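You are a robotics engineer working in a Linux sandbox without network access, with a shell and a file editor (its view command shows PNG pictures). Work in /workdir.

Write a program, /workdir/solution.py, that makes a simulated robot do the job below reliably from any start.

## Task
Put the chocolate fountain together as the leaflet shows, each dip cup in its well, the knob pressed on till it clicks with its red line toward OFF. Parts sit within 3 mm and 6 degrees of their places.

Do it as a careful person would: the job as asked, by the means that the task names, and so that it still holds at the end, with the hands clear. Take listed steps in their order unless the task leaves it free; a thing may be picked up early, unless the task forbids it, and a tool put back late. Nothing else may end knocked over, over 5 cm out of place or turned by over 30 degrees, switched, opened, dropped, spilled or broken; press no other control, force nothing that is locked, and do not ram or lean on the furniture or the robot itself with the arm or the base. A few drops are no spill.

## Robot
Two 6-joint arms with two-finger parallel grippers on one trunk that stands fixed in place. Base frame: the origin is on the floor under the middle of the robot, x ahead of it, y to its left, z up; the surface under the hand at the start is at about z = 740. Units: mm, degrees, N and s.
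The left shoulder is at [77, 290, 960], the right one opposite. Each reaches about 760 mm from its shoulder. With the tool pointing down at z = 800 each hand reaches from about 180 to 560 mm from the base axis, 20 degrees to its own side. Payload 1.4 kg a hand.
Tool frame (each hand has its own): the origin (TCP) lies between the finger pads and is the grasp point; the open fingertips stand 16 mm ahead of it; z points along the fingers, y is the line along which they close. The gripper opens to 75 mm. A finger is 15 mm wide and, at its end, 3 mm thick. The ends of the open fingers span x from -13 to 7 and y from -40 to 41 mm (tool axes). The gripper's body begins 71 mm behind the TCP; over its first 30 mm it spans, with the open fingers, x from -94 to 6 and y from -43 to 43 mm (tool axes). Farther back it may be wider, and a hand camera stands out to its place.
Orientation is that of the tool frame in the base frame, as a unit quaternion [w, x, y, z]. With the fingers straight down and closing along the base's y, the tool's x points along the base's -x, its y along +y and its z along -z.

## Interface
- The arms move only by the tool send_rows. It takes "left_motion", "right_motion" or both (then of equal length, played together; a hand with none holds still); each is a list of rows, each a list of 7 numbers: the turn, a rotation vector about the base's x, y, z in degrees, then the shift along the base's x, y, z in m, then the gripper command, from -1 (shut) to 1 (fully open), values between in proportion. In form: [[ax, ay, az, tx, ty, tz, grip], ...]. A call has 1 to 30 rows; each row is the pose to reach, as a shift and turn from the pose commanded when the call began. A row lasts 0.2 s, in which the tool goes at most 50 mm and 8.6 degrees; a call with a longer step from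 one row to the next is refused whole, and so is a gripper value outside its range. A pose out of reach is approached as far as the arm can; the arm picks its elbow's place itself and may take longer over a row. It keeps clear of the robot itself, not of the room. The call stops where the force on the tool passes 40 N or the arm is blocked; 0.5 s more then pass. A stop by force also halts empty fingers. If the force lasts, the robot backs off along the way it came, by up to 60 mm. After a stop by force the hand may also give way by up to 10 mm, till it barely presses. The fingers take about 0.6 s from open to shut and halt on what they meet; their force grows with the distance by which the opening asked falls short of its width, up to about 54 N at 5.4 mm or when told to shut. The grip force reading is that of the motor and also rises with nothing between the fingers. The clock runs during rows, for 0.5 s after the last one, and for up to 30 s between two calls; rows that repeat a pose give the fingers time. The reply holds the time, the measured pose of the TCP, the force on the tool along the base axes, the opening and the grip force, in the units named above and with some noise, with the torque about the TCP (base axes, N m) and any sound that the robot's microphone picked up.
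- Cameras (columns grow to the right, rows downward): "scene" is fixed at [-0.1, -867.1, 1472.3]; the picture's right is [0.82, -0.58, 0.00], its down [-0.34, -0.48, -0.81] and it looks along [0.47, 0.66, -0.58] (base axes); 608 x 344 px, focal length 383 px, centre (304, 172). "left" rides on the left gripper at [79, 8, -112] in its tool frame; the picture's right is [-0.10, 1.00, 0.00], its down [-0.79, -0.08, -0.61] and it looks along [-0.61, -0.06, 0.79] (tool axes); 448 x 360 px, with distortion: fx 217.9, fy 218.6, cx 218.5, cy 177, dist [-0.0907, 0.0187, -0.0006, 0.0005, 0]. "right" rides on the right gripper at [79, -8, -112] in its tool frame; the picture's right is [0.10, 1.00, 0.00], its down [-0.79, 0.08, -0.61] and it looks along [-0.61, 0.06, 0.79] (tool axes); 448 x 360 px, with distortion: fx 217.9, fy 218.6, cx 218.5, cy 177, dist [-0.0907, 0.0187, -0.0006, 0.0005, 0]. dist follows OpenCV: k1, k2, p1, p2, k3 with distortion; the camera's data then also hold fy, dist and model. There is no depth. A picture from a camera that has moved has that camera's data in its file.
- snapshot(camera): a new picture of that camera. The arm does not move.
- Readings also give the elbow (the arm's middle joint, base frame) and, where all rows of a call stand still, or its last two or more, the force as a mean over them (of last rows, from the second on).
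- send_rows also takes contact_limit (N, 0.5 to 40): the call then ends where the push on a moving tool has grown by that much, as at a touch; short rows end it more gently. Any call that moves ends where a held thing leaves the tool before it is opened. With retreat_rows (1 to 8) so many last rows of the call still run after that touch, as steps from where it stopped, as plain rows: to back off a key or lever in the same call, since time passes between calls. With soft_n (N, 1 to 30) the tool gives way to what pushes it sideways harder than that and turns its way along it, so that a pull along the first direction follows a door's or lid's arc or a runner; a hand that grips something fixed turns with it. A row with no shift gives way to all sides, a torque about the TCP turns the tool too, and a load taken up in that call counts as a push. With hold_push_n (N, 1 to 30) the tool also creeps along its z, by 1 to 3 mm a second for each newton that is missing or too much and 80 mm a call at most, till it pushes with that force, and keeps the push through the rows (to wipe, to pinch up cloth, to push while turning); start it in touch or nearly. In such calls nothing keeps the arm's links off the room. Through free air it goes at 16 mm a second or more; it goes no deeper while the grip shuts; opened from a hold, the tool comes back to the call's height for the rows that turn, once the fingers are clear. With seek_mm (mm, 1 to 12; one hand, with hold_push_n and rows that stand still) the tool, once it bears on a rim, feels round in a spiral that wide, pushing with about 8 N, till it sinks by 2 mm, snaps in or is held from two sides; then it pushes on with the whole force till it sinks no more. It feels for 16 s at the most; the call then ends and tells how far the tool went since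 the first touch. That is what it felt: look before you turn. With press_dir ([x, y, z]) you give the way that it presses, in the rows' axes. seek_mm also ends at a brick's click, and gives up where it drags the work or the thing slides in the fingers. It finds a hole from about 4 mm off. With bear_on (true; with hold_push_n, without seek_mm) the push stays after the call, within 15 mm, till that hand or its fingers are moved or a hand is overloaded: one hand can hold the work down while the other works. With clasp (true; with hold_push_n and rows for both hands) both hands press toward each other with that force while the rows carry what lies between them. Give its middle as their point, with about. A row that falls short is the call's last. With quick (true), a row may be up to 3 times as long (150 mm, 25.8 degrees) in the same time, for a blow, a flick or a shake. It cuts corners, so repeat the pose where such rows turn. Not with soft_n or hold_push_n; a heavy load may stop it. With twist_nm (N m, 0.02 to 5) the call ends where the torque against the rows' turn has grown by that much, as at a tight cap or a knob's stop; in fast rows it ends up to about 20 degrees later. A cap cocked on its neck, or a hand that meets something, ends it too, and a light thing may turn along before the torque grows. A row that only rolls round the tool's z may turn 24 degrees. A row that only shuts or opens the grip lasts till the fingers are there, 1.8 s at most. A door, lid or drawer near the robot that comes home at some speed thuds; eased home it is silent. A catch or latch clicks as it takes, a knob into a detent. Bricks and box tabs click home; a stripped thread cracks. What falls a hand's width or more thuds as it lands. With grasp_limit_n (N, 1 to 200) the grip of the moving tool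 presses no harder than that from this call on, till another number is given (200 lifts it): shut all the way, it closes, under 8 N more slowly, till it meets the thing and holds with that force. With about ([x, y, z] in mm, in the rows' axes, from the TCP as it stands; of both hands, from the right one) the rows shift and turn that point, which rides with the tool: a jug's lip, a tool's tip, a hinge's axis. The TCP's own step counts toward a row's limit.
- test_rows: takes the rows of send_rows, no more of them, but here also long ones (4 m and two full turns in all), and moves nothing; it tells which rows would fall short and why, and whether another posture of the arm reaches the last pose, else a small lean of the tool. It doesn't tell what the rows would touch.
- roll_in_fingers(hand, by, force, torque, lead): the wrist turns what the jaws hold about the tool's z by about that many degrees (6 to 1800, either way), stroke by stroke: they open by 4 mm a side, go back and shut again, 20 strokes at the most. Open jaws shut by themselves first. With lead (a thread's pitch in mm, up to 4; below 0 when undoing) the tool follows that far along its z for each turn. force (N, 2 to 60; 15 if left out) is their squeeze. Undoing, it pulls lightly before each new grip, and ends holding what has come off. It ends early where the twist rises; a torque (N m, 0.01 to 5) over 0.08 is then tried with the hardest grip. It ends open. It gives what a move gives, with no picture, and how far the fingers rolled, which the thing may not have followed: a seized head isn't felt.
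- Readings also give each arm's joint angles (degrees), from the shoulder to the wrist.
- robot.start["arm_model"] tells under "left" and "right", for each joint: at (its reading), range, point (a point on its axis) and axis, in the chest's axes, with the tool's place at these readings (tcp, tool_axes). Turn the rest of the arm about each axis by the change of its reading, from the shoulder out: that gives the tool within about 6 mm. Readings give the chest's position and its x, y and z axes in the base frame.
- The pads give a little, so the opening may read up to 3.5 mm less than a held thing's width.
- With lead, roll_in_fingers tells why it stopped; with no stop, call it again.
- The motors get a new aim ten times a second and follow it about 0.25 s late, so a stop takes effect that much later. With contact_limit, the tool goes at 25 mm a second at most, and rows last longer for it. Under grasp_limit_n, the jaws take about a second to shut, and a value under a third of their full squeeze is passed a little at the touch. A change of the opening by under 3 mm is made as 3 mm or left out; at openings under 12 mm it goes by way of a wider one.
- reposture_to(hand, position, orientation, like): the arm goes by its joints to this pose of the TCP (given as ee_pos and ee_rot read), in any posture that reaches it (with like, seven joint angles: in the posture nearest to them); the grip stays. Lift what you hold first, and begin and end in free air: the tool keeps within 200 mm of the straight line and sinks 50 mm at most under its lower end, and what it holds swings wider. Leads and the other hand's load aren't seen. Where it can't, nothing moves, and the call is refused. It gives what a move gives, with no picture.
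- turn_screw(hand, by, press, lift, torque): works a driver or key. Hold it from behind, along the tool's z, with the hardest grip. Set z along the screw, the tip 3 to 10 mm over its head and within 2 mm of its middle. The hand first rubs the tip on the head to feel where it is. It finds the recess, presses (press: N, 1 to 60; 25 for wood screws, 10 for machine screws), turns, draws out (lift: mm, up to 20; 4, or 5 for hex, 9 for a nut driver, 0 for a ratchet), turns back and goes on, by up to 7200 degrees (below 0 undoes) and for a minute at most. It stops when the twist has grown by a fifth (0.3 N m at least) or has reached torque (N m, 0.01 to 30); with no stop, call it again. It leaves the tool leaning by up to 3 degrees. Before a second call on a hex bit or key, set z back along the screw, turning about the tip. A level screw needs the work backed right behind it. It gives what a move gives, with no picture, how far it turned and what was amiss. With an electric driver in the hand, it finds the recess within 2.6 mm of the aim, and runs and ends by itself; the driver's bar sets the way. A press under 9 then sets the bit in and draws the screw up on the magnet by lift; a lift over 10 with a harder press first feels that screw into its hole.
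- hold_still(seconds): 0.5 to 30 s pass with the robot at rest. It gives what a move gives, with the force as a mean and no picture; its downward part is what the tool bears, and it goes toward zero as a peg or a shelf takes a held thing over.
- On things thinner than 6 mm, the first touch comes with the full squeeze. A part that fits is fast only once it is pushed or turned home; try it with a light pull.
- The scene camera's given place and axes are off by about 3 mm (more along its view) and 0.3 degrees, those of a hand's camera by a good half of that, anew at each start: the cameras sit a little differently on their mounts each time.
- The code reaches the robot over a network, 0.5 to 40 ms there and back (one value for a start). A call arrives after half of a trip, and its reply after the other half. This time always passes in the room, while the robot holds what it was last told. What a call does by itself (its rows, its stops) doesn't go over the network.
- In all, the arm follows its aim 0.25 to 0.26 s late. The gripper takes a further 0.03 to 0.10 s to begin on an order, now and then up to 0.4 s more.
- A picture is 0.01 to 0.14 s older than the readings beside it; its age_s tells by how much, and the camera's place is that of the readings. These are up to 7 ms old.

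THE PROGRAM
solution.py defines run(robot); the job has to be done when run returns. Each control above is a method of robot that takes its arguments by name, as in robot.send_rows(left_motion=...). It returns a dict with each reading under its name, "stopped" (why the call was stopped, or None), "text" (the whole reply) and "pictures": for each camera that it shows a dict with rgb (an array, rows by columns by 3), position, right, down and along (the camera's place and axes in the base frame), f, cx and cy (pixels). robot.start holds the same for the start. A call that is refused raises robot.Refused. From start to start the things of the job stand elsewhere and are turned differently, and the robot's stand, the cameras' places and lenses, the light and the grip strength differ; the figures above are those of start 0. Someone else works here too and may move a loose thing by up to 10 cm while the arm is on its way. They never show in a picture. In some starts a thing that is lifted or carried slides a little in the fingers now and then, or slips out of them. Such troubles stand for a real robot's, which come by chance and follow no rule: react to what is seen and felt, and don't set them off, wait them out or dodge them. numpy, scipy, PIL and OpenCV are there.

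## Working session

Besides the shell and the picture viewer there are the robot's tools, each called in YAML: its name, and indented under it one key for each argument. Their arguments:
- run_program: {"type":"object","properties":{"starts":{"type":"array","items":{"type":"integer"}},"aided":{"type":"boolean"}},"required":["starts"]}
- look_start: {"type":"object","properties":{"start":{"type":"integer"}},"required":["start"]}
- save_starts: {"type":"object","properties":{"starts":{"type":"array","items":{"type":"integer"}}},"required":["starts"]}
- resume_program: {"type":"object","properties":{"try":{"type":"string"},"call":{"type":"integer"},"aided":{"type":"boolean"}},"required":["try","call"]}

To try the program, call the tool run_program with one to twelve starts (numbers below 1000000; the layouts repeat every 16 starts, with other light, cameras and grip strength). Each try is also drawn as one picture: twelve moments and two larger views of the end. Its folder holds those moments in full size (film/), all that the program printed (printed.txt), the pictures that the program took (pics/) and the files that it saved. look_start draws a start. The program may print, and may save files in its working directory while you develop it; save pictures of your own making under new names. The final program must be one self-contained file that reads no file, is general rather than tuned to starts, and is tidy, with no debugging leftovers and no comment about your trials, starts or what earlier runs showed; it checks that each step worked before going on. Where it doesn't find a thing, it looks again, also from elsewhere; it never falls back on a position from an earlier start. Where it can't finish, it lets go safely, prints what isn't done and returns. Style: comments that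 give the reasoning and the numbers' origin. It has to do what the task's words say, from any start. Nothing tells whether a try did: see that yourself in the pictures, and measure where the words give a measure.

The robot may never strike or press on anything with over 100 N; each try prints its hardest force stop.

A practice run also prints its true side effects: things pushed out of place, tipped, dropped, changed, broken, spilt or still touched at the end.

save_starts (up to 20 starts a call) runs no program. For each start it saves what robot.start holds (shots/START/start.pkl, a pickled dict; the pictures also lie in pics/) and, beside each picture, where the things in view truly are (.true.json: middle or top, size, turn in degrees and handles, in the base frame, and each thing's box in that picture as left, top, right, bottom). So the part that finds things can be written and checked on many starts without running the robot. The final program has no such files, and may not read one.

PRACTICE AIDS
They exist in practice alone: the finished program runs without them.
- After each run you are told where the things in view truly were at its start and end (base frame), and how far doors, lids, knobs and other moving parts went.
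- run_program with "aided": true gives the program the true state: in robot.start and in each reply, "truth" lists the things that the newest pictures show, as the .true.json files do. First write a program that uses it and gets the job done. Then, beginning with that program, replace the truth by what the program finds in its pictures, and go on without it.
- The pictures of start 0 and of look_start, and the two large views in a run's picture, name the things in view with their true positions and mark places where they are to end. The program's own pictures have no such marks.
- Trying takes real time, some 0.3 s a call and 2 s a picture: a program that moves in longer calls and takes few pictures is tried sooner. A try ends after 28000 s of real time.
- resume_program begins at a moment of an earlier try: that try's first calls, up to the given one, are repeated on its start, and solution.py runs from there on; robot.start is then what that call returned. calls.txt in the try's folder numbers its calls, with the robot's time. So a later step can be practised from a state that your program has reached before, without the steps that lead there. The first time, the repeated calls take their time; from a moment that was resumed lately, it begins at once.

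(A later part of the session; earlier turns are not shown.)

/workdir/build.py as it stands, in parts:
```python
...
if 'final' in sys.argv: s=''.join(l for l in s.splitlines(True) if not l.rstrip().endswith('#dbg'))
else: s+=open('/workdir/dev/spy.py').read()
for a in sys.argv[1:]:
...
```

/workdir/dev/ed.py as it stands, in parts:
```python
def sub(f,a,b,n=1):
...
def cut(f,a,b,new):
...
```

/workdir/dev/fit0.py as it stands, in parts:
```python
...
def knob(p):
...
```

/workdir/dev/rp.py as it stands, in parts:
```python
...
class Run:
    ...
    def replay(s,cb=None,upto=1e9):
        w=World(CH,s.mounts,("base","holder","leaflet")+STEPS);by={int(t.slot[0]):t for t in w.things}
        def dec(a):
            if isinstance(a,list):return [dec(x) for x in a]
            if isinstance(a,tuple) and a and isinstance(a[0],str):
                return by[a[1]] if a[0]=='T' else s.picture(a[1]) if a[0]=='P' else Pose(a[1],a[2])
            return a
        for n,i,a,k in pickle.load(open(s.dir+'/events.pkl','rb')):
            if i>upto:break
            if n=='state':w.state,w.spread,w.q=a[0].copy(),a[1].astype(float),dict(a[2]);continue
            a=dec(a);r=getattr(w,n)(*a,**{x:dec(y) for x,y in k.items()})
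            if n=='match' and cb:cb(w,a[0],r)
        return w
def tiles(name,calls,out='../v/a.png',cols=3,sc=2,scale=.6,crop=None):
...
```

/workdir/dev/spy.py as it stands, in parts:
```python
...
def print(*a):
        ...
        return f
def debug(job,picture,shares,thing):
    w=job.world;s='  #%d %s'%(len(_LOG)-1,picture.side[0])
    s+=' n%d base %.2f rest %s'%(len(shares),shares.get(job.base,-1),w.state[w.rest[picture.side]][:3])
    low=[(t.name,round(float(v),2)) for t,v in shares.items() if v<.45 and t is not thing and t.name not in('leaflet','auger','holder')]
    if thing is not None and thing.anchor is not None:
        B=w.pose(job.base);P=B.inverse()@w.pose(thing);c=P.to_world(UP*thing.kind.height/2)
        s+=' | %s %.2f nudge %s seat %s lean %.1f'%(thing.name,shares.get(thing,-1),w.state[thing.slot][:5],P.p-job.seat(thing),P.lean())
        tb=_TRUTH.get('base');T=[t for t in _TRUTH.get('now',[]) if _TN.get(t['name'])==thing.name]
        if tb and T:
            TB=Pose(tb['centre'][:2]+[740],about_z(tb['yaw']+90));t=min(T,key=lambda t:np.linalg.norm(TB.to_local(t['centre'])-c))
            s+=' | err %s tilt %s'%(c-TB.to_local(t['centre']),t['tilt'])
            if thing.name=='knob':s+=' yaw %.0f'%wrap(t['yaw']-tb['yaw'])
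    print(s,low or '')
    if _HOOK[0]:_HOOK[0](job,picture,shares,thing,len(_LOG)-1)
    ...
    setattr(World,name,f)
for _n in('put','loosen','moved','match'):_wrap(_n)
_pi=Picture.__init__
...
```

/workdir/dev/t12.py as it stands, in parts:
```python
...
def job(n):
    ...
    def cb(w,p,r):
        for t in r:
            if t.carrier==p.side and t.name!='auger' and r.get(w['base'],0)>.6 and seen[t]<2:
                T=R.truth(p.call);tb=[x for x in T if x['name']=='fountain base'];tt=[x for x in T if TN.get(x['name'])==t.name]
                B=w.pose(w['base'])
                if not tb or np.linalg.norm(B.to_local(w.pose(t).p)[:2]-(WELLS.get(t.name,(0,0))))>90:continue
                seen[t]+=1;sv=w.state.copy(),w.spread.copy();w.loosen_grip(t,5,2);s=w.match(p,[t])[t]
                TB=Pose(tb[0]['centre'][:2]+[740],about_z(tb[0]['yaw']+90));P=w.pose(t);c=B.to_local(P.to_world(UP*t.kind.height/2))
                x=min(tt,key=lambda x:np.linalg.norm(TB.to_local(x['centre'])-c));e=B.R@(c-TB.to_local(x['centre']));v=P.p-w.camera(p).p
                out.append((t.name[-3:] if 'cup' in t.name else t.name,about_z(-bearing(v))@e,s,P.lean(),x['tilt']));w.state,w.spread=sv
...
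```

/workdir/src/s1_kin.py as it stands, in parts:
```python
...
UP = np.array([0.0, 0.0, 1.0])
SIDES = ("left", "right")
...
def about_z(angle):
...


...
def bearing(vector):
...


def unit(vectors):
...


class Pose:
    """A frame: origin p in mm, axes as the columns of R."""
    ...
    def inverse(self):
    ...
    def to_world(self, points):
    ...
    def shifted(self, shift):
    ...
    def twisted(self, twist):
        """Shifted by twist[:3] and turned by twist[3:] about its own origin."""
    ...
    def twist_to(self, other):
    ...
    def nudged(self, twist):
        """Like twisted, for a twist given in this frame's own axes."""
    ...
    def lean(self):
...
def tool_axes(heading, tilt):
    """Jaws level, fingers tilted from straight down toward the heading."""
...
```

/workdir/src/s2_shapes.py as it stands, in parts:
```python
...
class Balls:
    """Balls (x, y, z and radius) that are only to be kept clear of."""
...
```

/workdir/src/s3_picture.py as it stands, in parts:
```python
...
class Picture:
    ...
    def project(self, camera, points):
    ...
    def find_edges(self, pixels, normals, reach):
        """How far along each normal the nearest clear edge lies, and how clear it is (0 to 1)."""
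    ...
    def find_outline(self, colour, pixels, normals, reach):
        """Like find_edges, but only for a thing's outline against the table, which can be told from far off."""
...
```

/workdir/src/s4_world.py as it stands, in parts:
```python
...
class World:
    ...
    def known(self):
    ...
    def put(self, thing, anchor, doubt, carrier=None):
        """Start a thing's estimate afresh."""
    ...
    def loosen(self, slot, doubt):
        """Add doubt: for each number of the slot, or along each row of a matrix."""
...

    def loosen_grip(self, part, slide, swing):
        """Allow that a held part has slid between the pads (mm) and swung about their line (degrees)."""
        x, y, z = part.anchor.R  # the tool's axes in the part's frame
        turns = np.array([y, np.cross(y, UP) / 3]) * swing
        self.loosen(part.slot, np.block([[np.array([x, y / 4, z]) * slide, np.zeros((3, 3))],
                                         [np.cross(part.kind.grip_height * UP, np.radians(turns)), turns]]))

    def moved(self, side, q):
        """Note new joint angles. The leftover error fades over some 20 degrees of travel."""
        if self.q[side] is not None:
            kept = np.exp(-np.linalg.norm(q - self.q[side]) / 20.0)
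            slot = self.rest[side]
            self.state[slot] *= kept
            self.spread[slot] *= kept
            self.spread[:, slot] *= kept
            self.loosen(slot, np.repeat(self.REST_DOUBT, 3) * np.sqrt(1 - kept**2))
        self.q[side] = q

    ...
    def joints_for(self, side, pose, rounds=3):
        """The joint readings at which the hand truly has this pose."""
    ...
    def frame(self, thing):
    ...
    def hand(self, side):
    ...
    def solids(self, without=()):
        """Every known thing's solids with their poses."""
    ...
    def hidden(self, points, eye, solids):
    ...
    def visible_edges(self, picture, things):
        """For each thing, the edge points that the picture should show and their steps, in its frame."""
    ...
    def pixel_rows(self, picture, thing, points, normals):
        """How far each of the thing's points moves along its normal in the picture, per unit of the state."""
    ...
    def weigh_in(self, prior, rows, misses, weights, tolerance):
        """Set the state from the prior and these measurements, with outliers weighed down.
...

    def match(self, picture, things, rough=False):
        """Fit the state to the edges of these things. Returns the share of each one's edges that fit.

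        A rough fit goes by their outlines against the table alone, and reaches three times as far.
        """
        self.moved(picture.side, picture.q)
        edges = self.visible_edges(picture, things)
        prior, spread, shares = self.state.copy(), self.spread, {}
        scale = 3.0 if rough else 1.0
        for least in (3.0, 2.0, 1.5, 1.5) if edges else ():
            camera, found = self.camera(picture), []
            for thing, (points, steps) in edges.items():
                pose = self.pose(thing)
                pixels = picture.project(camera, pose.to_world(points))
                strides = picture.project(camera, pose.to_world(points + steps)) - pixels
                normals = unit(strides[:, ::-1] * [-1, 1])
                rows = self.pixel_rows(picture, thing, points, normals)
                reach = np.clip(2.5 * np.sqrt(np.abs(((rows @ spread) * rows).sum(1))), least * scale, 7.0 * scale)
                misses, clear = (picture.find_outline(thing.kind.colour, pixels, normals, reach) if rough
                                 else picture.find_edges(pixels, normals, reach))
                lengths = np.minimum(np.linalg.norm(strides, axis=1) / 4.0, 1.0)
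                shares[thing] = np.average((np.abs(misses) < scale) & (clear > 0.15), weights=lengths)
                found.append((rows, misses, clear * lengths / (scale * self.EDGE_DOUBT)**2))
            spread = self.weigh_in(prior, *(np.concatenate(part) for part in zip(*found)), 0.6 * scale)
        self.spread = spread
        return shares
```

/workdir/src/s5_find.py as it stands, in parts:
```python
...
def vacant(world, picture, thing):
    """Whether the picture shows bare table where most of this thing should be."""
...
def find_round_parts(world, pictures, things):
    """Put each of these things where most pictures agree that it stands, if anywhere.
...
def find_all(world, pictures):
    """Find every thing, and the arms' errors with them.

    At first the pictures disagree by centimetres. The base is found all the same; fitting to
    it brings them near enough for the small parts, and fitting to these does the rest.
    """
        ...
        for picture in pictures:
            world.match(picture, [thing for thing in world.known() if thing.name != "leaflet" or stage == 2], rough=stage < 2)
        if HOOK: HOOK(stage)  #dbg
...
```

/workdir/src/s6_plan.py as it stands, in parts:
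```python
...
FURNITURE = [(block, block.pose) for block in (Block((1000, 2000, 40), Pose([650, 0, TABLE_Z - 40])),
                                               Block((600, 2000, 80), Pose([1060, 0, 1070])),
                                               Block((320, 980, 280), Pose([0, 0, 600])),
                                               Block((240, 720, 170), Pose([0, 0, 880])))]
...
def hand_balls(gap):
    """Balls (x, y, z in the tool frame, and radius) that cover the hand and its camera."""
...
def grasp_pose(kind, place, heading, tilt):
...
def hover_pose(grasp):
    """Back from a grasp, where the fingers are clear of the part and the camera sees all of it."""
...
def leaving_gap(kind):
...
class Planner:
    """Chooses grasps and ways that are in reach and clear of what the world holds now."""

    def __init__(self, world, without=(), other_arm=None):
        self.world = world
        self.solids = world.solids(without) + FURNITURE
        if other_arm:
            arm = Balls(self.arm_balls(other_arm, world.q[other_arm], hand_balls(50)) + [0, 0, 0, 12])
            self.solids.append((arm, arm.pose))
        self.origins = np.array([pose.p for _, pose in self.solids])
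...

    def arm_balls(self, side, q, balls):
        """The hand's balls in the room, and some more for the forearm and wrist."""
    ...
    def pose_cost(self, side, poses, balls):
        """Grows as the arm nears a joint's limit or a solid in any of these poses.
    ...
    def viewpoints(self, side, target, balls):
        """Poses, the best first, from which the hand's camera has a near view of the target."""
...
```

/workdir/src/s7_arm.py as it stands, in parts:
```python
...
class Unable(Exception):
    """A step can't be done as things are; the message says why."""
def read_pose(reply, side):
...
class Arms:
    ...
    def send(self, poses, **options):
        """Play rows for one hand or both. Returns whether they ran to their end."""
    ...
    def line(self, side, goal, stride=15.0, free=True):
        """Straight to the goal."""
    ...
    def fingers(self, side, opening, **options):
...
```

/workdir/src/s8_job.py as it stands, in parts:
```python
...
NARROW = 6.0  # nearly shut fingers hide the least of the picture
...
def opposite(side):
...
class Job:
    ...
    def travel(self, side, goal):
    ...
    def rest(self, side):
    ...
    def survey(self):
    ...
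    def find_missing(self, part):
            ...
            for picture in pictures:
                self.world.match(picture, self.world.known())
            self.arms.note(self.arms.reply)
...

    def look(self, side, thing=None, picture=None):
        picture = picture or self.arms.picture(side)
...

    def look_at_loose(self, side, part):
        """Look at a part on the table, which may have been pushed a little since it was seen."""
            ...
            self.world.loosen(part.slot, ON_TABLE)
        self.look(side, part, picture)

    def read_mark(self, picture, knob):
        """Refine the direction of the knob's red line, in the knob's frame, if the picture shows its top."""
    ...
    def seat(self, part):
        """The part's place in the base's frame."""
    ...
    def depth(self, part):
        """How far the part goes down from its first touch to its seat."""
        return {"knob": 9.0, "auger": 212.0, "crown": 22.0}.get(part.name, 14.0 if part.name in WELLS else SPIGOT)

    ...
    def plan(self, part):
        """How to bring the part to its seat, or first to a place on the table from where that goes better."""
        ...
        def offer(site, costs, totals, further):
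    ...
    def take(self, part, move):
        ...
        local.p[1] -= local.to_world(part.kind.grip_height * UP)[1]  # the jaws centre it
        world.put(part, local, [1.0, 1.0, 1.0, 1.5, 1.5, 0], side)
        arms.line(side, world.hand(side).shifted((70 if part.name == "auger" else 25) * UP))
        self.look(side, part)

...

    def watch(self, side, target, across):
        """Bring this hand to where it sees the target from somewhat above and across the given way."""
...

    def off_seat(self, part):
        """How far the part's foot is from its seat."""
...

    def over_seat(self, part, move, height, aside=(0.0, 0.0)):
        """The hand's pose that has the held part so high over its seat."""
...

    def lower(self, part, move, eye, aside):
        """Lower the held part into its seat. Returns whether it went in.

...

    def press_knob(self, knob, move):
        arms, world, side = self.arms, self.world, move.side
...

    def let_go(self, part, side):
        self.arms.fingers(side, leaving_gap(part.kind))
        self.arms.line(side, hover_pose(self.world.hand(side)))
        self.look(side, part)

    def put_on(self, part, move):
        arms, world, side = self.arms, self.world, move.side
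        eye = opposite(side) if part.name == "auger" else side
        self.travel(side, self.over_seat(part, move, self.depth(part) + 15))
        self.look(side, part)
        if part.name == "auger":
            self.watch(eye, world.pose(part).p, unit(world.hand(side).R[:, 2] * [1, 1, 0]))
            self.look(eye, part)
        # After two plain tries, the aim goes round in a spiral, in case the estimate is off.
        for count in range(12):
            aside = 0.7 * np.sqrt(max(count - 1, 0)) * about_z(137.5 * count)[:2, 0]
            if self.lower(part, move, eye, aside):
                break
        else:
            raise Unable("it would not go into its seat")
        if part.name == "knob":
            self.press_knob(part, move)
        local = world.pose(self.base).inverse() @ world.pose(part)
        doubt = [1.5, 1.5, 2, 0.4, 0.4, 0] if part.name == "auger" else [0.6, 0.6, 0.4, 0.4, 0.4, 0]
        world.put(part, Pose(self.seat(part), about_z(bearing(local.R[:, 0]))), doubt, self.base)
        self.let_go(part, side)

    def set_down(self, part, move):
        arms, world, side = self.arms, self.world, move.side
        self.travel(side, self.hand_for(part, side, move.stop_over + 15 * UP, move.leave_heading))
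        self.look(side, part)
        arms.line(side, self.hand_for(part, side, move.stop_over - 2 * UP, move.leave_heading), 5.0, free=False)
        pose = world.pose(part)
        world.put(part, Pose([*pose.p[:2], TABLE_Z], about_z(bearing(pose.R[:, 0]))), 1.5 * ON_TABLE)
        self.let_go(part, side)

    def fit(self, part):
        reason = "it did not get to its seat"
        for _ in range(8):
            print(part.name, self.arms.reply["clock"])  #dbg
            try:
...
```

View /workdir/v/a.png

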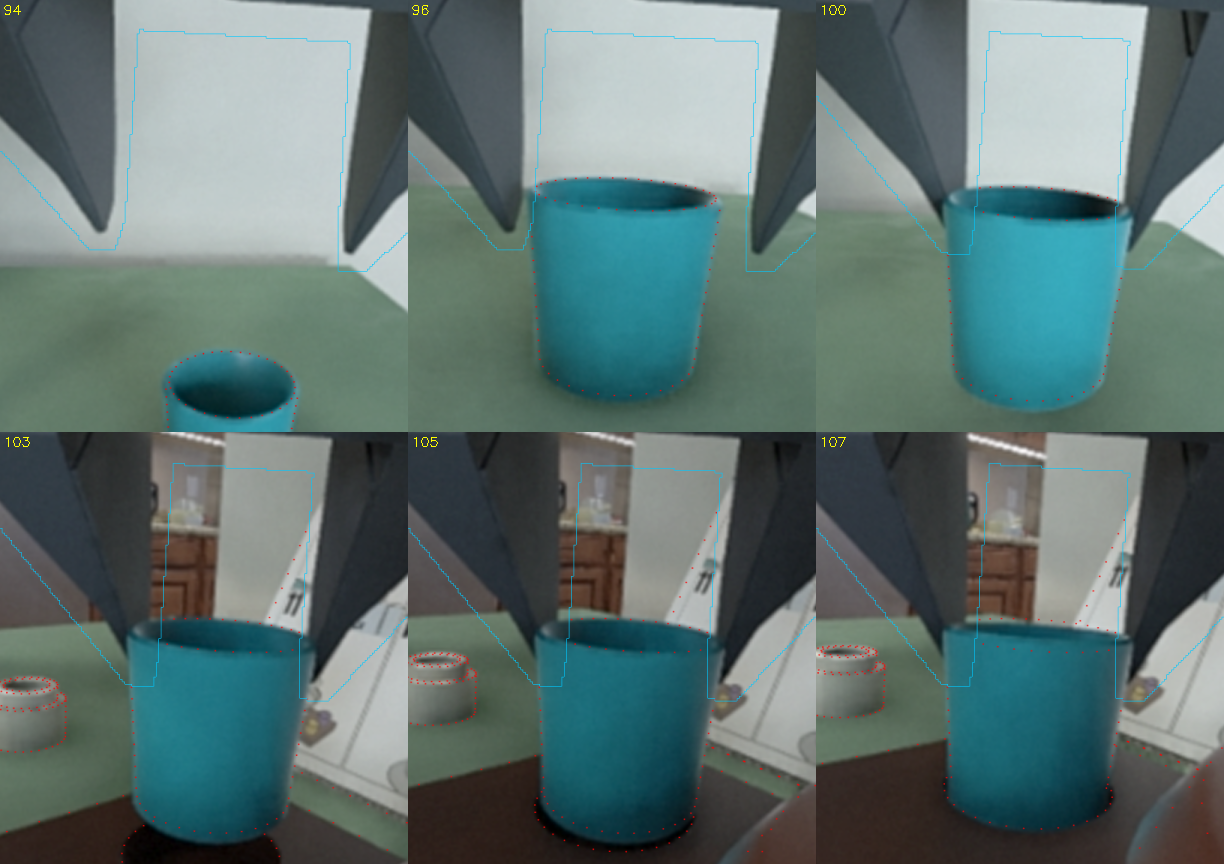

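```bash
cd /workdir/dev; export OMP_NUM_THREADS=1 OPENBLAS_NUM_THREADS=1; python3 - <<'E'
from ed import *
cut('src/s4_world.py','    def loosen_grip','    def moved','')
cut('src/s4_world.py','    def match(',None,'''    def match(self, pictures, things, rough=False):
        """Fit the state to the edges of these things, in one picture or one from each hand.

        Returns the share of each thing's edges that fit. A rough fit goes by their
        outlines against the table alone, and reaches three times as far.
        """
        for picture in pictures:
            self.moved(picture.side, picture.q)
        edges = [(picture, *seen) for picture in pictures for seen in self.visible_edges(picture, things).items()]
        prior, spread, tallies = self.state.copy(), self.spread, {}
        scale = 3.0 if rough else 1.0
        for least in (3.0, 2.0, 1.5, 1.5) if edges else ():
            found, tallies = [], collections.defaultdict(float)
            for picture, thing, (points, steps) in edges:
                camera, pose = self.camera(picture), self.pose(thing)
                pixels = picture.project(camera, pose.to_world(points))
                strides = picture.project(camera, pose.to_world(points + steps)) - pixels
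                normals = unit(strides[:, ::-1] * [-1, 1])
                rows = self.pixel_rows(picture, thing, points, normals)
                reach = np.clip(2.5 * np.sqrt(np.abs(((rows @ spread) * rows).sum(1))), least * scale, 7.0 * scale)
                misses, clear = (picture.find_outline(thing.kind.colour, pixels, normals, reach) if rough
                                 else picture.find_edges(pixels, normals, reach))
                lengths = np.minimum(np.linalg.norm(strides, axis=1) / 4.0, 1.0)
                tallies[thing] += np.array([lengths @ ((np.abs(misses) < scale) * np.minimum(2.5 * clear, 1)), lengths.sum()])
                found.append((rows, misses, clear * lengths / (scale * self.EDGE_DOUBT)**2))
            spread = self.weigh_in(prior, *(np.concatenate(part) for part in zip(*found)), 0.6 * scale)
        self.spread = spread
        return {thing: fitting / total for thing, (fitting, total) in tallies.items()}

    def refit(self, pictures, thing, anchors, doubt):
        """Start a thing afresh from each anchor and keep the best fit. Returns the share of edges that fit."""
        before, fits = (self.state, self.spread), []
        for anchor in anchors:
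            self.state, self.spread = (array.copy() for array in before)
            self.put(thing, anchor, doubt, thing.carrier)
            fits.append((self.match(pictures, [thing]).get(thing, 0.0), anchor, self.state, self.spread))
        share, thing.anchor, self.state, self.spread = max(fits, key=lambda fit: fit[0])
        return share

    def local(self, thing):
        """The thing's pose in its carrier's frame."""
        return thing.anchor.nudged(self.state[thing.slot])

    def grip_doubt(self, part):
        """The ways in which a held part can slide between the pads or swing about their line, each by about 1 mm."""
        x, y, z = self.local(part).R  # the tool's axes in the part's frame
        turns = np.array([y, np.cross(y, UP) / 3]) / max(part.kind.grip_height, 30.0)
        return np.block([[np.array([x, y / 4, z]), np.zeros((3, 3))],
                         [np.cross(part.kind.grip_height * UP, turns), np.degrees(turns)]])
''')
sub('src/s5_find.py','world.match(picture, ','world.match([picture], ')
cut('src/s8_job.py','    def look(self','    def look_at_loose','''    def look(self, sides, part, pictures=None):
        """Refine everything from a picture of each of these hands. Returns how well the part fits."""
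        world = self.world
        pictures = pictures or [self.arms.picture(side) for side in sides]
        if part.carrier in SIDES:
            self.follow_load(pictures, part)
        shares = world.match(pictures, world.known())
        debug(self, pictures, shares, part)  #dbg
        for picture in pictures:
            if part.name == "knob":
                self.read_mark(picture, part)
            for other, share in shares.items():
                if (other in self.parts and other.anchor and other.carrier is None and share < 0.4
                        and vacant(world, picture, other)):
                    print("  VACANT", other.name, share)  #dbg
                    find_round_parts(world, [picture], [other])
        return shares.get(part, 0.0)

    def follow_load(self, pictures, part):
        """A held part may have slid or swung since the last look; where it fits badly, try the likely ways."""
        world = self.world
        local, ways = world.local(part), world.grip_doubt(part)
        if part.name != "auger" and world.refit(pictures, part, [local], 1.5 * ways) < 0.65:
            tries = [local.nudged(swing * ways[3] - [0, 0, slide, 0, 0, 0])
                     for slide in (0, -4, 4, 8) for swing in (0, -5, 5)]
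            share = world.refit(pictures, part, tries, 2.5 * ways)
            print("  REFIT", round(share, 2), local.twist_to(world.local(part)))  #dbg
        world.loosen(part.slot, 0.5 * ways)

''')
sub('src/s8_job.py','self.look(side, part, picture)','self.look([side], part, [picture])')
sub('src/s8_job.py','self.look(side, ','self.look([side], ',0)
sub('src/s8_job.py','self.world.match(picture, self','self.world.match([picture], self')
sub('src/s8_job.py','''        world.put(part, local, [1.0, 1.0, 1.0, 1.5, 1.5, 0], side)
''','''        world.put(part, local, np.zeros(6), side)
        world.loosen(part.slot, 2 * world.grip_doubt(part))
''')
cut('src/s8_job.py','    def watch(','    def off_seat','''    def watch(self, part, move, unlike):
        """Bring the free hand to where it sees the held part's foot, along another line than `unlike`.

        One camera tells a part's distance only by its size. Returns the new line of sight, or None.
        """
        side, world, target = opposite(move.side), self.world, self.world.pose(part).p
        self.arms.opening[side] = NARROW
        way_down = [world.joints_for(move.side, self.over_seat(part, move, height))
                    for height in np.linspace(0, self.depth(part) + 15, 4)]
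        planner = Planner(world, (), move.side, way_down)
        offers = []
        for cost, pose in planner.viewpoints(side, target, hand_balls(NARROW)):
            eye = (pose @ world.mounts[side]).p
            sight = unit(target - eye)
            if not world.hidden(target[None] - 30 * sight, eye, world.solids([part]))[0]:
                offers.append((cost + 20 * (unit(sight[:2]) @ unit(unlike[:2]))**2 + 20 * abs(sight[2] + 0.6), pose, sight))
        for cost, pose, sight in sorted(offers, key=lambda offer: offer[0])[:10]:
            try:
                print("  watch", round(cost), pose.p, sight, unlike)  #dbg
                self.travel(side, pose)
                return sight
            except Unable:
                continue
        return None

''')
sub('src/s6_plan.py','''other_arm=None):
        self.world = world
        self.solids = world.solids(without) + FURNITURE
        if other_arm:
            arm = Balls(self.arm_balls(other_arm, world.q[other_arm], hand_balls(50)) + [0, 0, 0, 12])
''','''other_arm=None, other_postures=()):
        self.world = world
        self.solids = world.solids(without) + FURNITURE
        for q in (world.q[other_arm], *other_postures) if other_arm else ():
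            arm = Balls(self.arm_balls(other_arm, q, hand_balls(50)) + [0, 0, 0, 12])
''')
cut('src/s8_job.py','    def lower(','    def press_knob','''    def lower(self, part, move, eyes, aside):
        """Lower the held part into its seat. Returns whether it went in.

        The arm is so soft that a part which lands on a rim bears on it with a few newtons only.
        """
        arms, side, depth = self.arms, move.side, self.depth(part)
        for _ in range(3):
            arms.line(side, self.over_seat(part, move, depth + 6, aside))
            self.look(eyes, part)
            if np.linalg.norm(self.off_seat(part)[:2] - aside) < 1.5 and self.off_seat(part)[2] > depth + 1.5:
                break
        for height in (depth - 12, depth - 35, depth - 70, depth - 120, 40, -8) if part.name == "auger" else (-2,):
            arms.line(side, self.over_seat(part, move, height, aside), 5.0, free=False)
            self.look(eyes, part)
            print("  down", height, self.off_seat(part), arms.reply[side + "_force"])  #dbg
            if self.off_seat(part)[2] > max(height, 0) + (4.5 if height < 0 else 8):
                return False
        return True

''')
cut('src/s8_job.py','    def let_go(','    def set_down','''    def let_go(self, part, side):
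        """Open, draw back, and return a picture of the part."""
        self.arms.fingers(side, leaving_gap(part.kind))
        self.arms.line(side, hover_pose(self.world.hand(side)))
        return self.arms.picture(side)

    def check_seat(self, part, pictures):
        """Let the part's estimate go free, and see whether it stays in the seat. If not, it counts as loose again."""
        world, seated = self.world, part.anchor
        world.match(pictures, [thing for thing in world.known() if thing is not part])
        share = world.refit(pictures, part, [seated], [2, 2, 2, 3, 3, 0])
        if share < 0.6:
            share = world.refit(pictures, part, [seated.shifted(lift * UP) for lift in (0, 4, 8, 12)], [3, 3, 2, 8, 8, 0])
        print("  check", round(share, 2), self.off_seat(part), round(world.local(part).lean(), 1))  #dbg
        if share < 0.3:
            part.anchor = part.carrier = None
        elif np.linalg.norm(self.off_seat(part)) > 4 or world.local(part).lean() > 6:
            world.put(part, world.pose(part), [1.5, 1.5, 1.5, 3, 3, 0])
        else:
            world.put(part, seated, [0.6, 0.6, 0.4, 0.4, 0.4, 0], self.base)
        if part.carrier is None:
            raise Unable("it did not stay in its seat")

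    def put_on(self, part, move):
        world, side = self.world, move.side
        self.travel(side, self.over_seat(part, move, self.depth(part) + 15))
        eyes, sight = [side], world.hand(side).R[:, 2] - world.hand(side).R[:, 0]
        self.look(eyes, part)
        # The other hand helps to look where the play is smallest, and wherever a try has failed.
        views = {"knob": 1, "auger": 2}.get(part.name, 0)
        for count in range(10):
            for _ in range(views if count == 0 else count == 1 and views == 0):
                sight = self.watch(part, move, sight)
                if sight is None:
                    break
                eyes = SIDES
                world.loosen(part.slot, 2 * world.grip_doubt(part))
                self.look(eyes, part)
            # After two plain tries, the aim goes round in a spiral, in case the estimate is off.
            if self.lower(part, move, eyes, 0.7 * np.sqrt(max(count - 1, 0)) * about_z(137.5 * count)[:2, 0]):
                break
        else:
            raise Unable("it would not go into its seat")
        if part.name == "knob":
            self.press_knob(part, move)
        world.put(part, Pose(self.seat(part), about_z(bearing((world.pose(self.base).inverse() @ world.pose(part)).R[:, 0]))),
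                  np.zeros(6), self.base)
        picture = self.let_go(part, side)
        if part.name != "auger":
            self.check_seat(part, [picture])
        self.look([side], part, [picture])

''')
sub('src/s8_job.py','''        self.let_go(part, side)

    def fit''','''        self.look([side], part, [self.let_go(part, side)])

    def fit''')
sub('src/s8_job.py','{"knob": 9.0,','{"knob": 11.0,')
sub('dev/spy.py',"def debug(job,picture,shares,thing):\n    w=job.world;s='  #%d %s'%(len(_LOG)-1,picture.side[0])","def debug(job,pictures,shares,thing):\n    picture=pictures[-1];w=job.world;s='  #%d %s'%(len(_LOG)-1,''.join(p.side[0] for p in pictures))")
sub('dev/spy.py',"for _n in('put','loosen','moved','match')","for _n in('put','loosen','moved','match','refit')")
sub('dev/rp.py',"            a=dec(a);r=","            a=dec(a)\n            if n=='match' and not isinstance(a[0],list):a[0]=[a[0]]\n            r=")
sub('dev/rp.py',"if n=='match' and cb:cb(w,a[0],r)","for p in a[0] if n=='match' and cb else ():cb(w,p,r)")
sub('dev/t12.py',"w.loosen_grip(t,5,2);s=w.match(p,[t])","w.loosen(t.slot,3*w.grip_doubt(t));s=w.match([p],[t])")
E
cat > e10.py <<'E'
def _run(robot):
    job=Job(robot);job.survey();w,arms=job.world,job.arms;knob=w['knob'];rng=np.random.default_rng(0)
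    move=job.plan(knob);side=move.side;arms.opening[side]=42;pl=Planner(w,(),opposite(side));target=w.pose(knob).p+17*UP;n=0
    job.travel(side,hover_pose(grasp_pose(knob.kind,w.pose(knob).p,move.take_heading,move.tilt)));job.look_at_loose(side,knob)
    for k in range(400):
        ax=tool_axes(move.take_heading+rng.uniform(-50,50),rng.uniform(0,35));spot=np.array([rng.uniform(10,75),rng.uniform(-20,20),rng.uniform(5,90)])
        P=Pose(target-ax@spot,ax)
        if P.p[2]<800 or pl.pose_cost(side,[P],hand_balls(42))>12:continue
        job.travel(side,P);job.look([side],knob);n+=1
        if n==20:break
    move=job.plan(knob);job.rest(opposite(move.side));job.take(knob,move);side=move.side
    if move.stop_over is not None:return
    job.travel(side,job.over_seat(knob,move,26));job.look([side],knob)
    job.watch(knob,move,w.hand(side).R[:,2]-w.hand(side).R[:,0]);job.look(SIDES,knob)
    for k in range(6):
        aside=1.5*about_z(60*k)[:2,0]
        if not job.lower(knob,move,SIDES,aside):
            t=arms.reply['clock'];arms.send({side:[arms.aim[side]]*3},hold_push_n=(6,4)[k%2],seek_mm=3,press_dir=[0,0,-1]);print('  SEEK',arms.reply['clock']-t,arms.reply[side+'_force'])
            job.look(SIDES,knob)
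        for i in range(2):
            P=read_pose(arms.reply,side) if i else None
            if i:arms.aim[side]=arms.aim[side].twisted(goal.twist_to(P));print('  resync',goal.twist_to(P))
            else:
                G=w.hand(side).shifted((24-job.off_seat(knob)[2])*UP);goal=arms.chains[side].pose(w.joints_for(side,G));arms.line(side,G,8.,free=False)
E
cd ..; python3 build.py dev/e10.py
```

```text
1738 lines
```

run_program:
  starts: [4,5,7]
  aided: true

```text
start 4: the program ran to its end; ended at 170 s after 121 calls; force stops 0; side effects: fountain knob is still touched; picture: runs/021_start4/film.png
truly, at the start (base frame, mm): fountain base middle [511.0, -24.0, 777.0], turned -93.0 degrees; fountain basin middle [341.0, 335.0, 769.0], turned -64.0 degrees; long tower sleeve middle [496.0, 280.0, 762.0], turned 61.0 degrees; large fountain tier middle [523.0, 436.0, 756.0], turned 12.0 degrees; short tower sleeve middle [586.0, 262.0, 755.0], turned -94.0 degrees; medium fountain tier middle [393.0, -309.0, 756.0], turned -154.0 degrees; short tower sleeve middle [363.0, -96.0, 755.0], turned -159.0 degrees; small fountain tier middle [344.0, -539.0, 756.0], turned -46.0 degrees; fountain auger middle [676.0, -297.0, 864.0], turned -84.0 degrees; fountain crown middle [342.0, 10.0, 753.0], turned 99.0 degrees; pink dip cup middle [485.0, -536.0, 763.0], turned 8.0 degrees; teal dip cup middle [684.0, -450.0, 763.0], turned -164.0 degrees; yellow dip cup middle [511.0, -272.0, 763.0], turned 84.0 degrees; purple dip cup middle [456.0, -455.0, 763.0], turned 167.0 degrees; control knob middle [323.0, 85.0, 749.0], turned 65.0 degrees
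truly, at the end (base frame, mm): fountain base middle [498.0, -27.0, 787.0], turned -90.0 degrees; fountain basin middle [341.0, 335.0, 769.0], turned -64.0 degrees; long tower sleeve middle [496.0, 280.0, 762.0], turned 61.0 degrees; large fountain tier middle [523.0, 436.0, 756.0], turned 12.0 degrees; short tower sleeve middle [586.0, 262.0, 755.0], turned -94.0 degrees; medium fountain tier middle [393.0, -309.0, 756.0], turned -154.0 degrees; short tower sleeve middle [363.0, -96.0, 755.0], turned -159.0 degrees; small fountain tier middle [344.0, -539.0, 756.0], turned -46.0 degrees; fountain auger middle [676.0, -297.0, 864.0], turned -84.0 degrees; fountain crown middle [342.0, 10.0, 753.0], turned 99.0 degrees; pink dip cup middle [485.0, -536.0, 763.0], turned 8.0 degrees; teal dip cup middle [684.0, -450.0, 763.0], turned -164.0 degrees; yellow dip cup middle [511.0, -272.0, 763.0], turned 84.0 degrees; purple dip cup middle [456.0, -455.0, 763.0], turned 167.0 degrees; control knob middle [432.0, -27.0, 794.0], turned -103.0 degrees; fountain leaflet middle [752.0, -15.0, 873.0], turned -95.0 degrees
 in _run
    if not job.lower(knob,move,SIDES,aside):
           ~~~~~~~~~^^^^^^^^^^^^^^^^^^^^^^^
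  File "solution.py", line 1508, in lower
    arms.line(side, self.over_seat(part, move, depth + 6, aside))
    ~~~~~~~~~^^^^^^^^^^^^^^^^^^^^^^^^^^^^^^^^^^^^^^^^^^^^^^^^^^^^
  File "solution.py", line 1155, in line
    raise Unable("a place is out of reach")
<run_path>.Unable: a place is out of reach

start 5: the program ran to its end; ended at 176 s after 148 calls; force stops 0; side effects: fountain knob is still touched; picture: runs/021_start5/film.png
truly, at the start (base frame, mm): fountain base middle [506.0, -70.0, 777.0], turned -90.0 degrees; fountain basin middle [375.0, 205.0, 769.0], turned 100.0 degrees; long tower sleeve middle [566.0, 150.0, 762.0], turned -68.0 degrees; large fountain tier middle [752.0, 290.0, 756.0], turned 6.0 degrees; short tower sleeve middle [392.0, 362.0, 755.0], turned -152.0 degrees; medium fountain tier middle [330.0, -339.0, 756.0], turned -10.0 degrees; short tower sleeve middle [357.0, -174.0, 755.0], turned 140.0 degrees; small fountain tier middle [366.0, -528.0, 756.0], turned 140.0 degrees; fountain auger middle [604.0, -447.0, 864.0], turned -104.0 degrees; fountain crown middle [326.0, 68.0, 753.0], turned -21.0 degrees; pink dip cup middle [493.0, -421.0, 763.0], turned -21.0 degrees; teal dip cup middle [466.0, -535.0, 763.0], turned -168.0 degrees; yellow dip cup middle [438.0, -337.0, 763.0], turned -137.0 degrees; purple dip cup middle [552.0, -298.0, 763.0], turned 39.0 degrees; control knob middle [339.0, -52.0, 749.0], turned -25.0 degrees
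truly, at the end (base frame, mm): fountain base middle [506.0, -71.0, 787.0], turned -92.0 degrees; fountain basin middle [375.0, 205.0, 769.0], turned 100.0 degrees; long tower sleeve middle [566.0, 150.0, 762.0], turned -68.0 degrees; large fountain tier middle [752.0, 290.0, 756.0], turned 6.0 degrees; medium fountain tier middle [330.0, -339.0, 756.0], turned -10.0 degrees; short tower sleeve middle [357.0, -174.0, 755.0], turned 140.0 degrees; small fountain tier middle [366.0, -528.0, 756.0], turned 140.0 degrees; fountain auger middle [604.0, -447.0, 864.0], turned -104.0 degrees; fountain crown middle [326.0, 68.0, 753.0], turned -21.0 degrees; pink dip cup middle [493.0, -421.0, 763.0], turned -21.0 degrees; teal dip cup middle [466.0, -535.0, 763.0], turned -168.0 degrees; yellow dip cup middle [438.0, -337.0, 763.0], turned -137.0 degrees; purple dip cup middle [552.0, -298.0, 763.0], turned 39.0 degrees; control knob middle [440.0, -68.0, 793.0], turned -36.0 degrees; fountain leaflet middle [746.0, -24.0, 873.0], turned -96.0 degrees; auger holder middle [604.0, -447.0, 770.0], turned -104.0 degrees

start 7: the program ran to its end; ended at 236 s after 156 calls; force stops 0; side effects: fountain knob is still touched; picture: runs/021_start7/film.png
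truly, at the start (base frame, mm): fountain base middle [511.0, 23.0, 777.0], turned -97.0 degrees; fountain basin middle [393.0, 420.0, 769.0], turned 66.0 degrees; long tower sleeve middle [713.0, 255.0, 762.0], turned -4.0 degrees; large fountain tier middle [664.0, 402.0, 756.0], turned 46.0 degrees; short tower sleeve middle [417.0, 272.0, 755.0], turned -115.0 degrees; medium fountain tier middle [367.0, -225.0, 756.0], turned 106.0 degrees; short tower sleeve middle [334.0, -54.0, 755.0], turned 167.0 degrees; small fountain tier middle [298.0, -379.0, 756.0], turned -134.0 degrees; fountain auger middle [588.0, -248.0, 864.0], turned -93.0 degrees; fountain crown middle [322.0, 191.0, 753.0], turned -96.0 degrees; pink dip cup middle [445.0, -371.0, 763.0], turned 93.0 degrees; teal dip cup middle [445.0, -440.0, 763.0], turned -84.0 degrees; yellow dip cup middle [623.0, -366.0, 763.0], turned -56.0 degrees; purple dip cup middle [497.0, -205.0, 763.0], turned 153.0 degrees; control knob middle [302.0, 49.0, 749.0], turned -52.0 degrees; auger holder middle [588.0, -248.0, 770.0], turned -93.0 degrees
truly, at the end (base frame, mm): fountain base middle [493.0, 12.0, 783.0], turned -92.0 degrees; fountain basin middle [393.0, 420.0, 769.0], turned 66.0 degrees; long tower sleeve middle [713.0, 255.0, 762.0], turned -4.0 degrees; large fountain tier middle [664.0, 402.0, 756.0], turned 46.0 degrees; short tower sleeve middle [417.0, 272.0, 755.0], turned -115.0 degrees; medium fountain tier middle [367.0, -225.0, 756.0], turned 106.0 degrees; short tower sleeve middle [334.0, -54.0, 755.0], turned 167.0 degrees; small fountain tier middle [298.0, -379.0, 756.0], turned -134.0 degrees; fountain auger middle [588.0, -248.0, 864.0], turned -93.0 degrees; fountain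 crown middle [322.0, 191.0, 753.0], turned -96.0 degrees; pink dip cup middle [445.0, -371.0, 763.0], turned 93.0 degrees; teal dip cup middle [445.0, -440.0, 763.0], turned -84.0 degrees; yellow dip cup middle [623.0, -366.0, 763.0], turned -56.0 degrees; purple dip cup middle [497.0, -205.0, 763.0], turned 153.0 degrees; control knob middle [428.0, 15.0, 787.0], turned -80.0 degrees; fountain leaflet middle [745.0, -29.0, 873.0], turned -90.0 degrees
```

```bash
cd /workdir; ls; ls runs | tail -20; wc -l src/*.py dev/*.py; cat dev/o.sh; cat dev/e10.py
```

```text
build.py
dev
mont.py
pics
runs
shots
solution.py
src
start0
tab.py
v
009_start29
009_start30
009_start31
010_start16
011_start0
012_start0
013_start0
014_start0
014_start1
015_start0
015_start1
016_start0
017_start0
018_start3
019_start3
020_start3
020_start4
021_start4
021_start5
021_start7
   152 src/s1_kin.py
   168 src/s2_shapes.py
    97 src/s3_picture.py
   228 src/s4_world.py
   203 src/s5_find.py
   206 src/s6_plan.py
   134 src/s7_arm.py
   433 src/s8_job.py
    20 dev/an6.py
    31 dev/base0.py
    36 dev/base1.py
    39 dev/base2.py
    11 dev/e1.py
    24 dev/e10.py
    18 dev/e2.py
    41 dev/e3.py
    18 dev/e4.py
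    12 dev/e5.py
    17 dev/e6.py
    11 dev/e7.py
    16 dev/e8.py
    16 dev/e9.py
     4 dev/ed.py
     7 dev/fake.py
   116 dev/fit0.py
    52 dev/fit1.py
    31 dev/fit2.py
    55 dev/fit3.py
    41 dev/fit4.py
    28 dev/fit5.py
    10 dev/kin.py
    29 dev/leaf.py
    43 dev/lib.py
    30 dev/off.py
    43 dev/rp.py
    92 dev/spy.py
    24 dev/stiff.py
    21 dev/sv.py
    14 dev/t1.py
    16 dev/t10.py
    40 dev/t11.py
    20 dev/t12.py
    31 dev/t2.py
    25 dev/t3.py
    23 dev/t4.py
    34 dev/t5.py
    27 dev/t6.py
    10 dev/t7.py
    23 dev/t8.py
    18 dev/t9.py
  2838 total
#!/bin/bash
# short view of a run's log
grep -v -E "^  (sightings|line|local|settle|direct|mark|gap)" /workdir/runs/$1/out.txt | sed -E 's/nudge \[[^]]*\] //; s/rest \[[^]]*\] //; s/ +/ /g' | cut -c1-${2:-170}
def _run(robot):
    job=Job(robot);job.survey();w,arms=job.world,job.arms;knob=w['knob'];rng=np.random.default_rng(0)
    move=job.plan(knob);side=move.side;arms.opening[side]=42;pl=Planner(w,(),opposite(side));target=w.pose(knob).p+17*UP;n=0
    job.travel(side,hover_pose(grasp_pose(knob.kind,w.pose(knob).p,move.take_heading,move.tilt)));job.look_at_loose(side,knob)
    for k in range(400):
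        ax=tool_axes(move.take_heading+rng.uniform(-50,50),rng.uniform(0,35));spot=np.array([rng.uniform(10,75),rng.uniform(-20,20),rng.uniform(5,90)])
        P=Pose(target-ax@spot,ax)
        if P.p[2]<800 or pl.pose_cost(side,[P],hand_balls(42))>12:continue
        job.travel(side,P);job.look([side],knob);n+=1
        if n==20:break
    move=job.plan(knob);job.rest(opposite(move.side));job.take(knob,move);side=move.side
    if move.stop_over is not None:return
    job.travel(side,job.over_seat(knob,move,26));job.look([side],knob)
    job.watch(knob,move,w.hand(side).R[:,2]-w.hand(side).R[:,0]);job.look(SIDES,knob)
    for k in range(6):
        aside=1.5*about_z(60*k)[:2,0]
        if not job.lower(knob,move,SIDES,aside):
            t=arms.reply['clock'];arms.send({side:[arms.aim[side]]*3},hold_push_n=(6,4)[k%2],seek_mm=3,press_dir=[0,0,-1]);print('  SEEK',arms.reply['clock']-t,arms.reply[side+'_force'])
            job.look(SIDES,knob)
        for i in range(2):
            P=read_pose(arms.reply,side) if i else None
            if i:arms.aim[side]=arms.aim[side].twisted(goal.twist_to(P));print('  resync',goal.twist_to(P))
            else:
                G=w.hand(side).shifted((24-job.off_seat(knob)[2])*UP);goal=arms.chains[side].pose(w.joints_for(side,G));arms.line(side,G,8.,free=False)
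```

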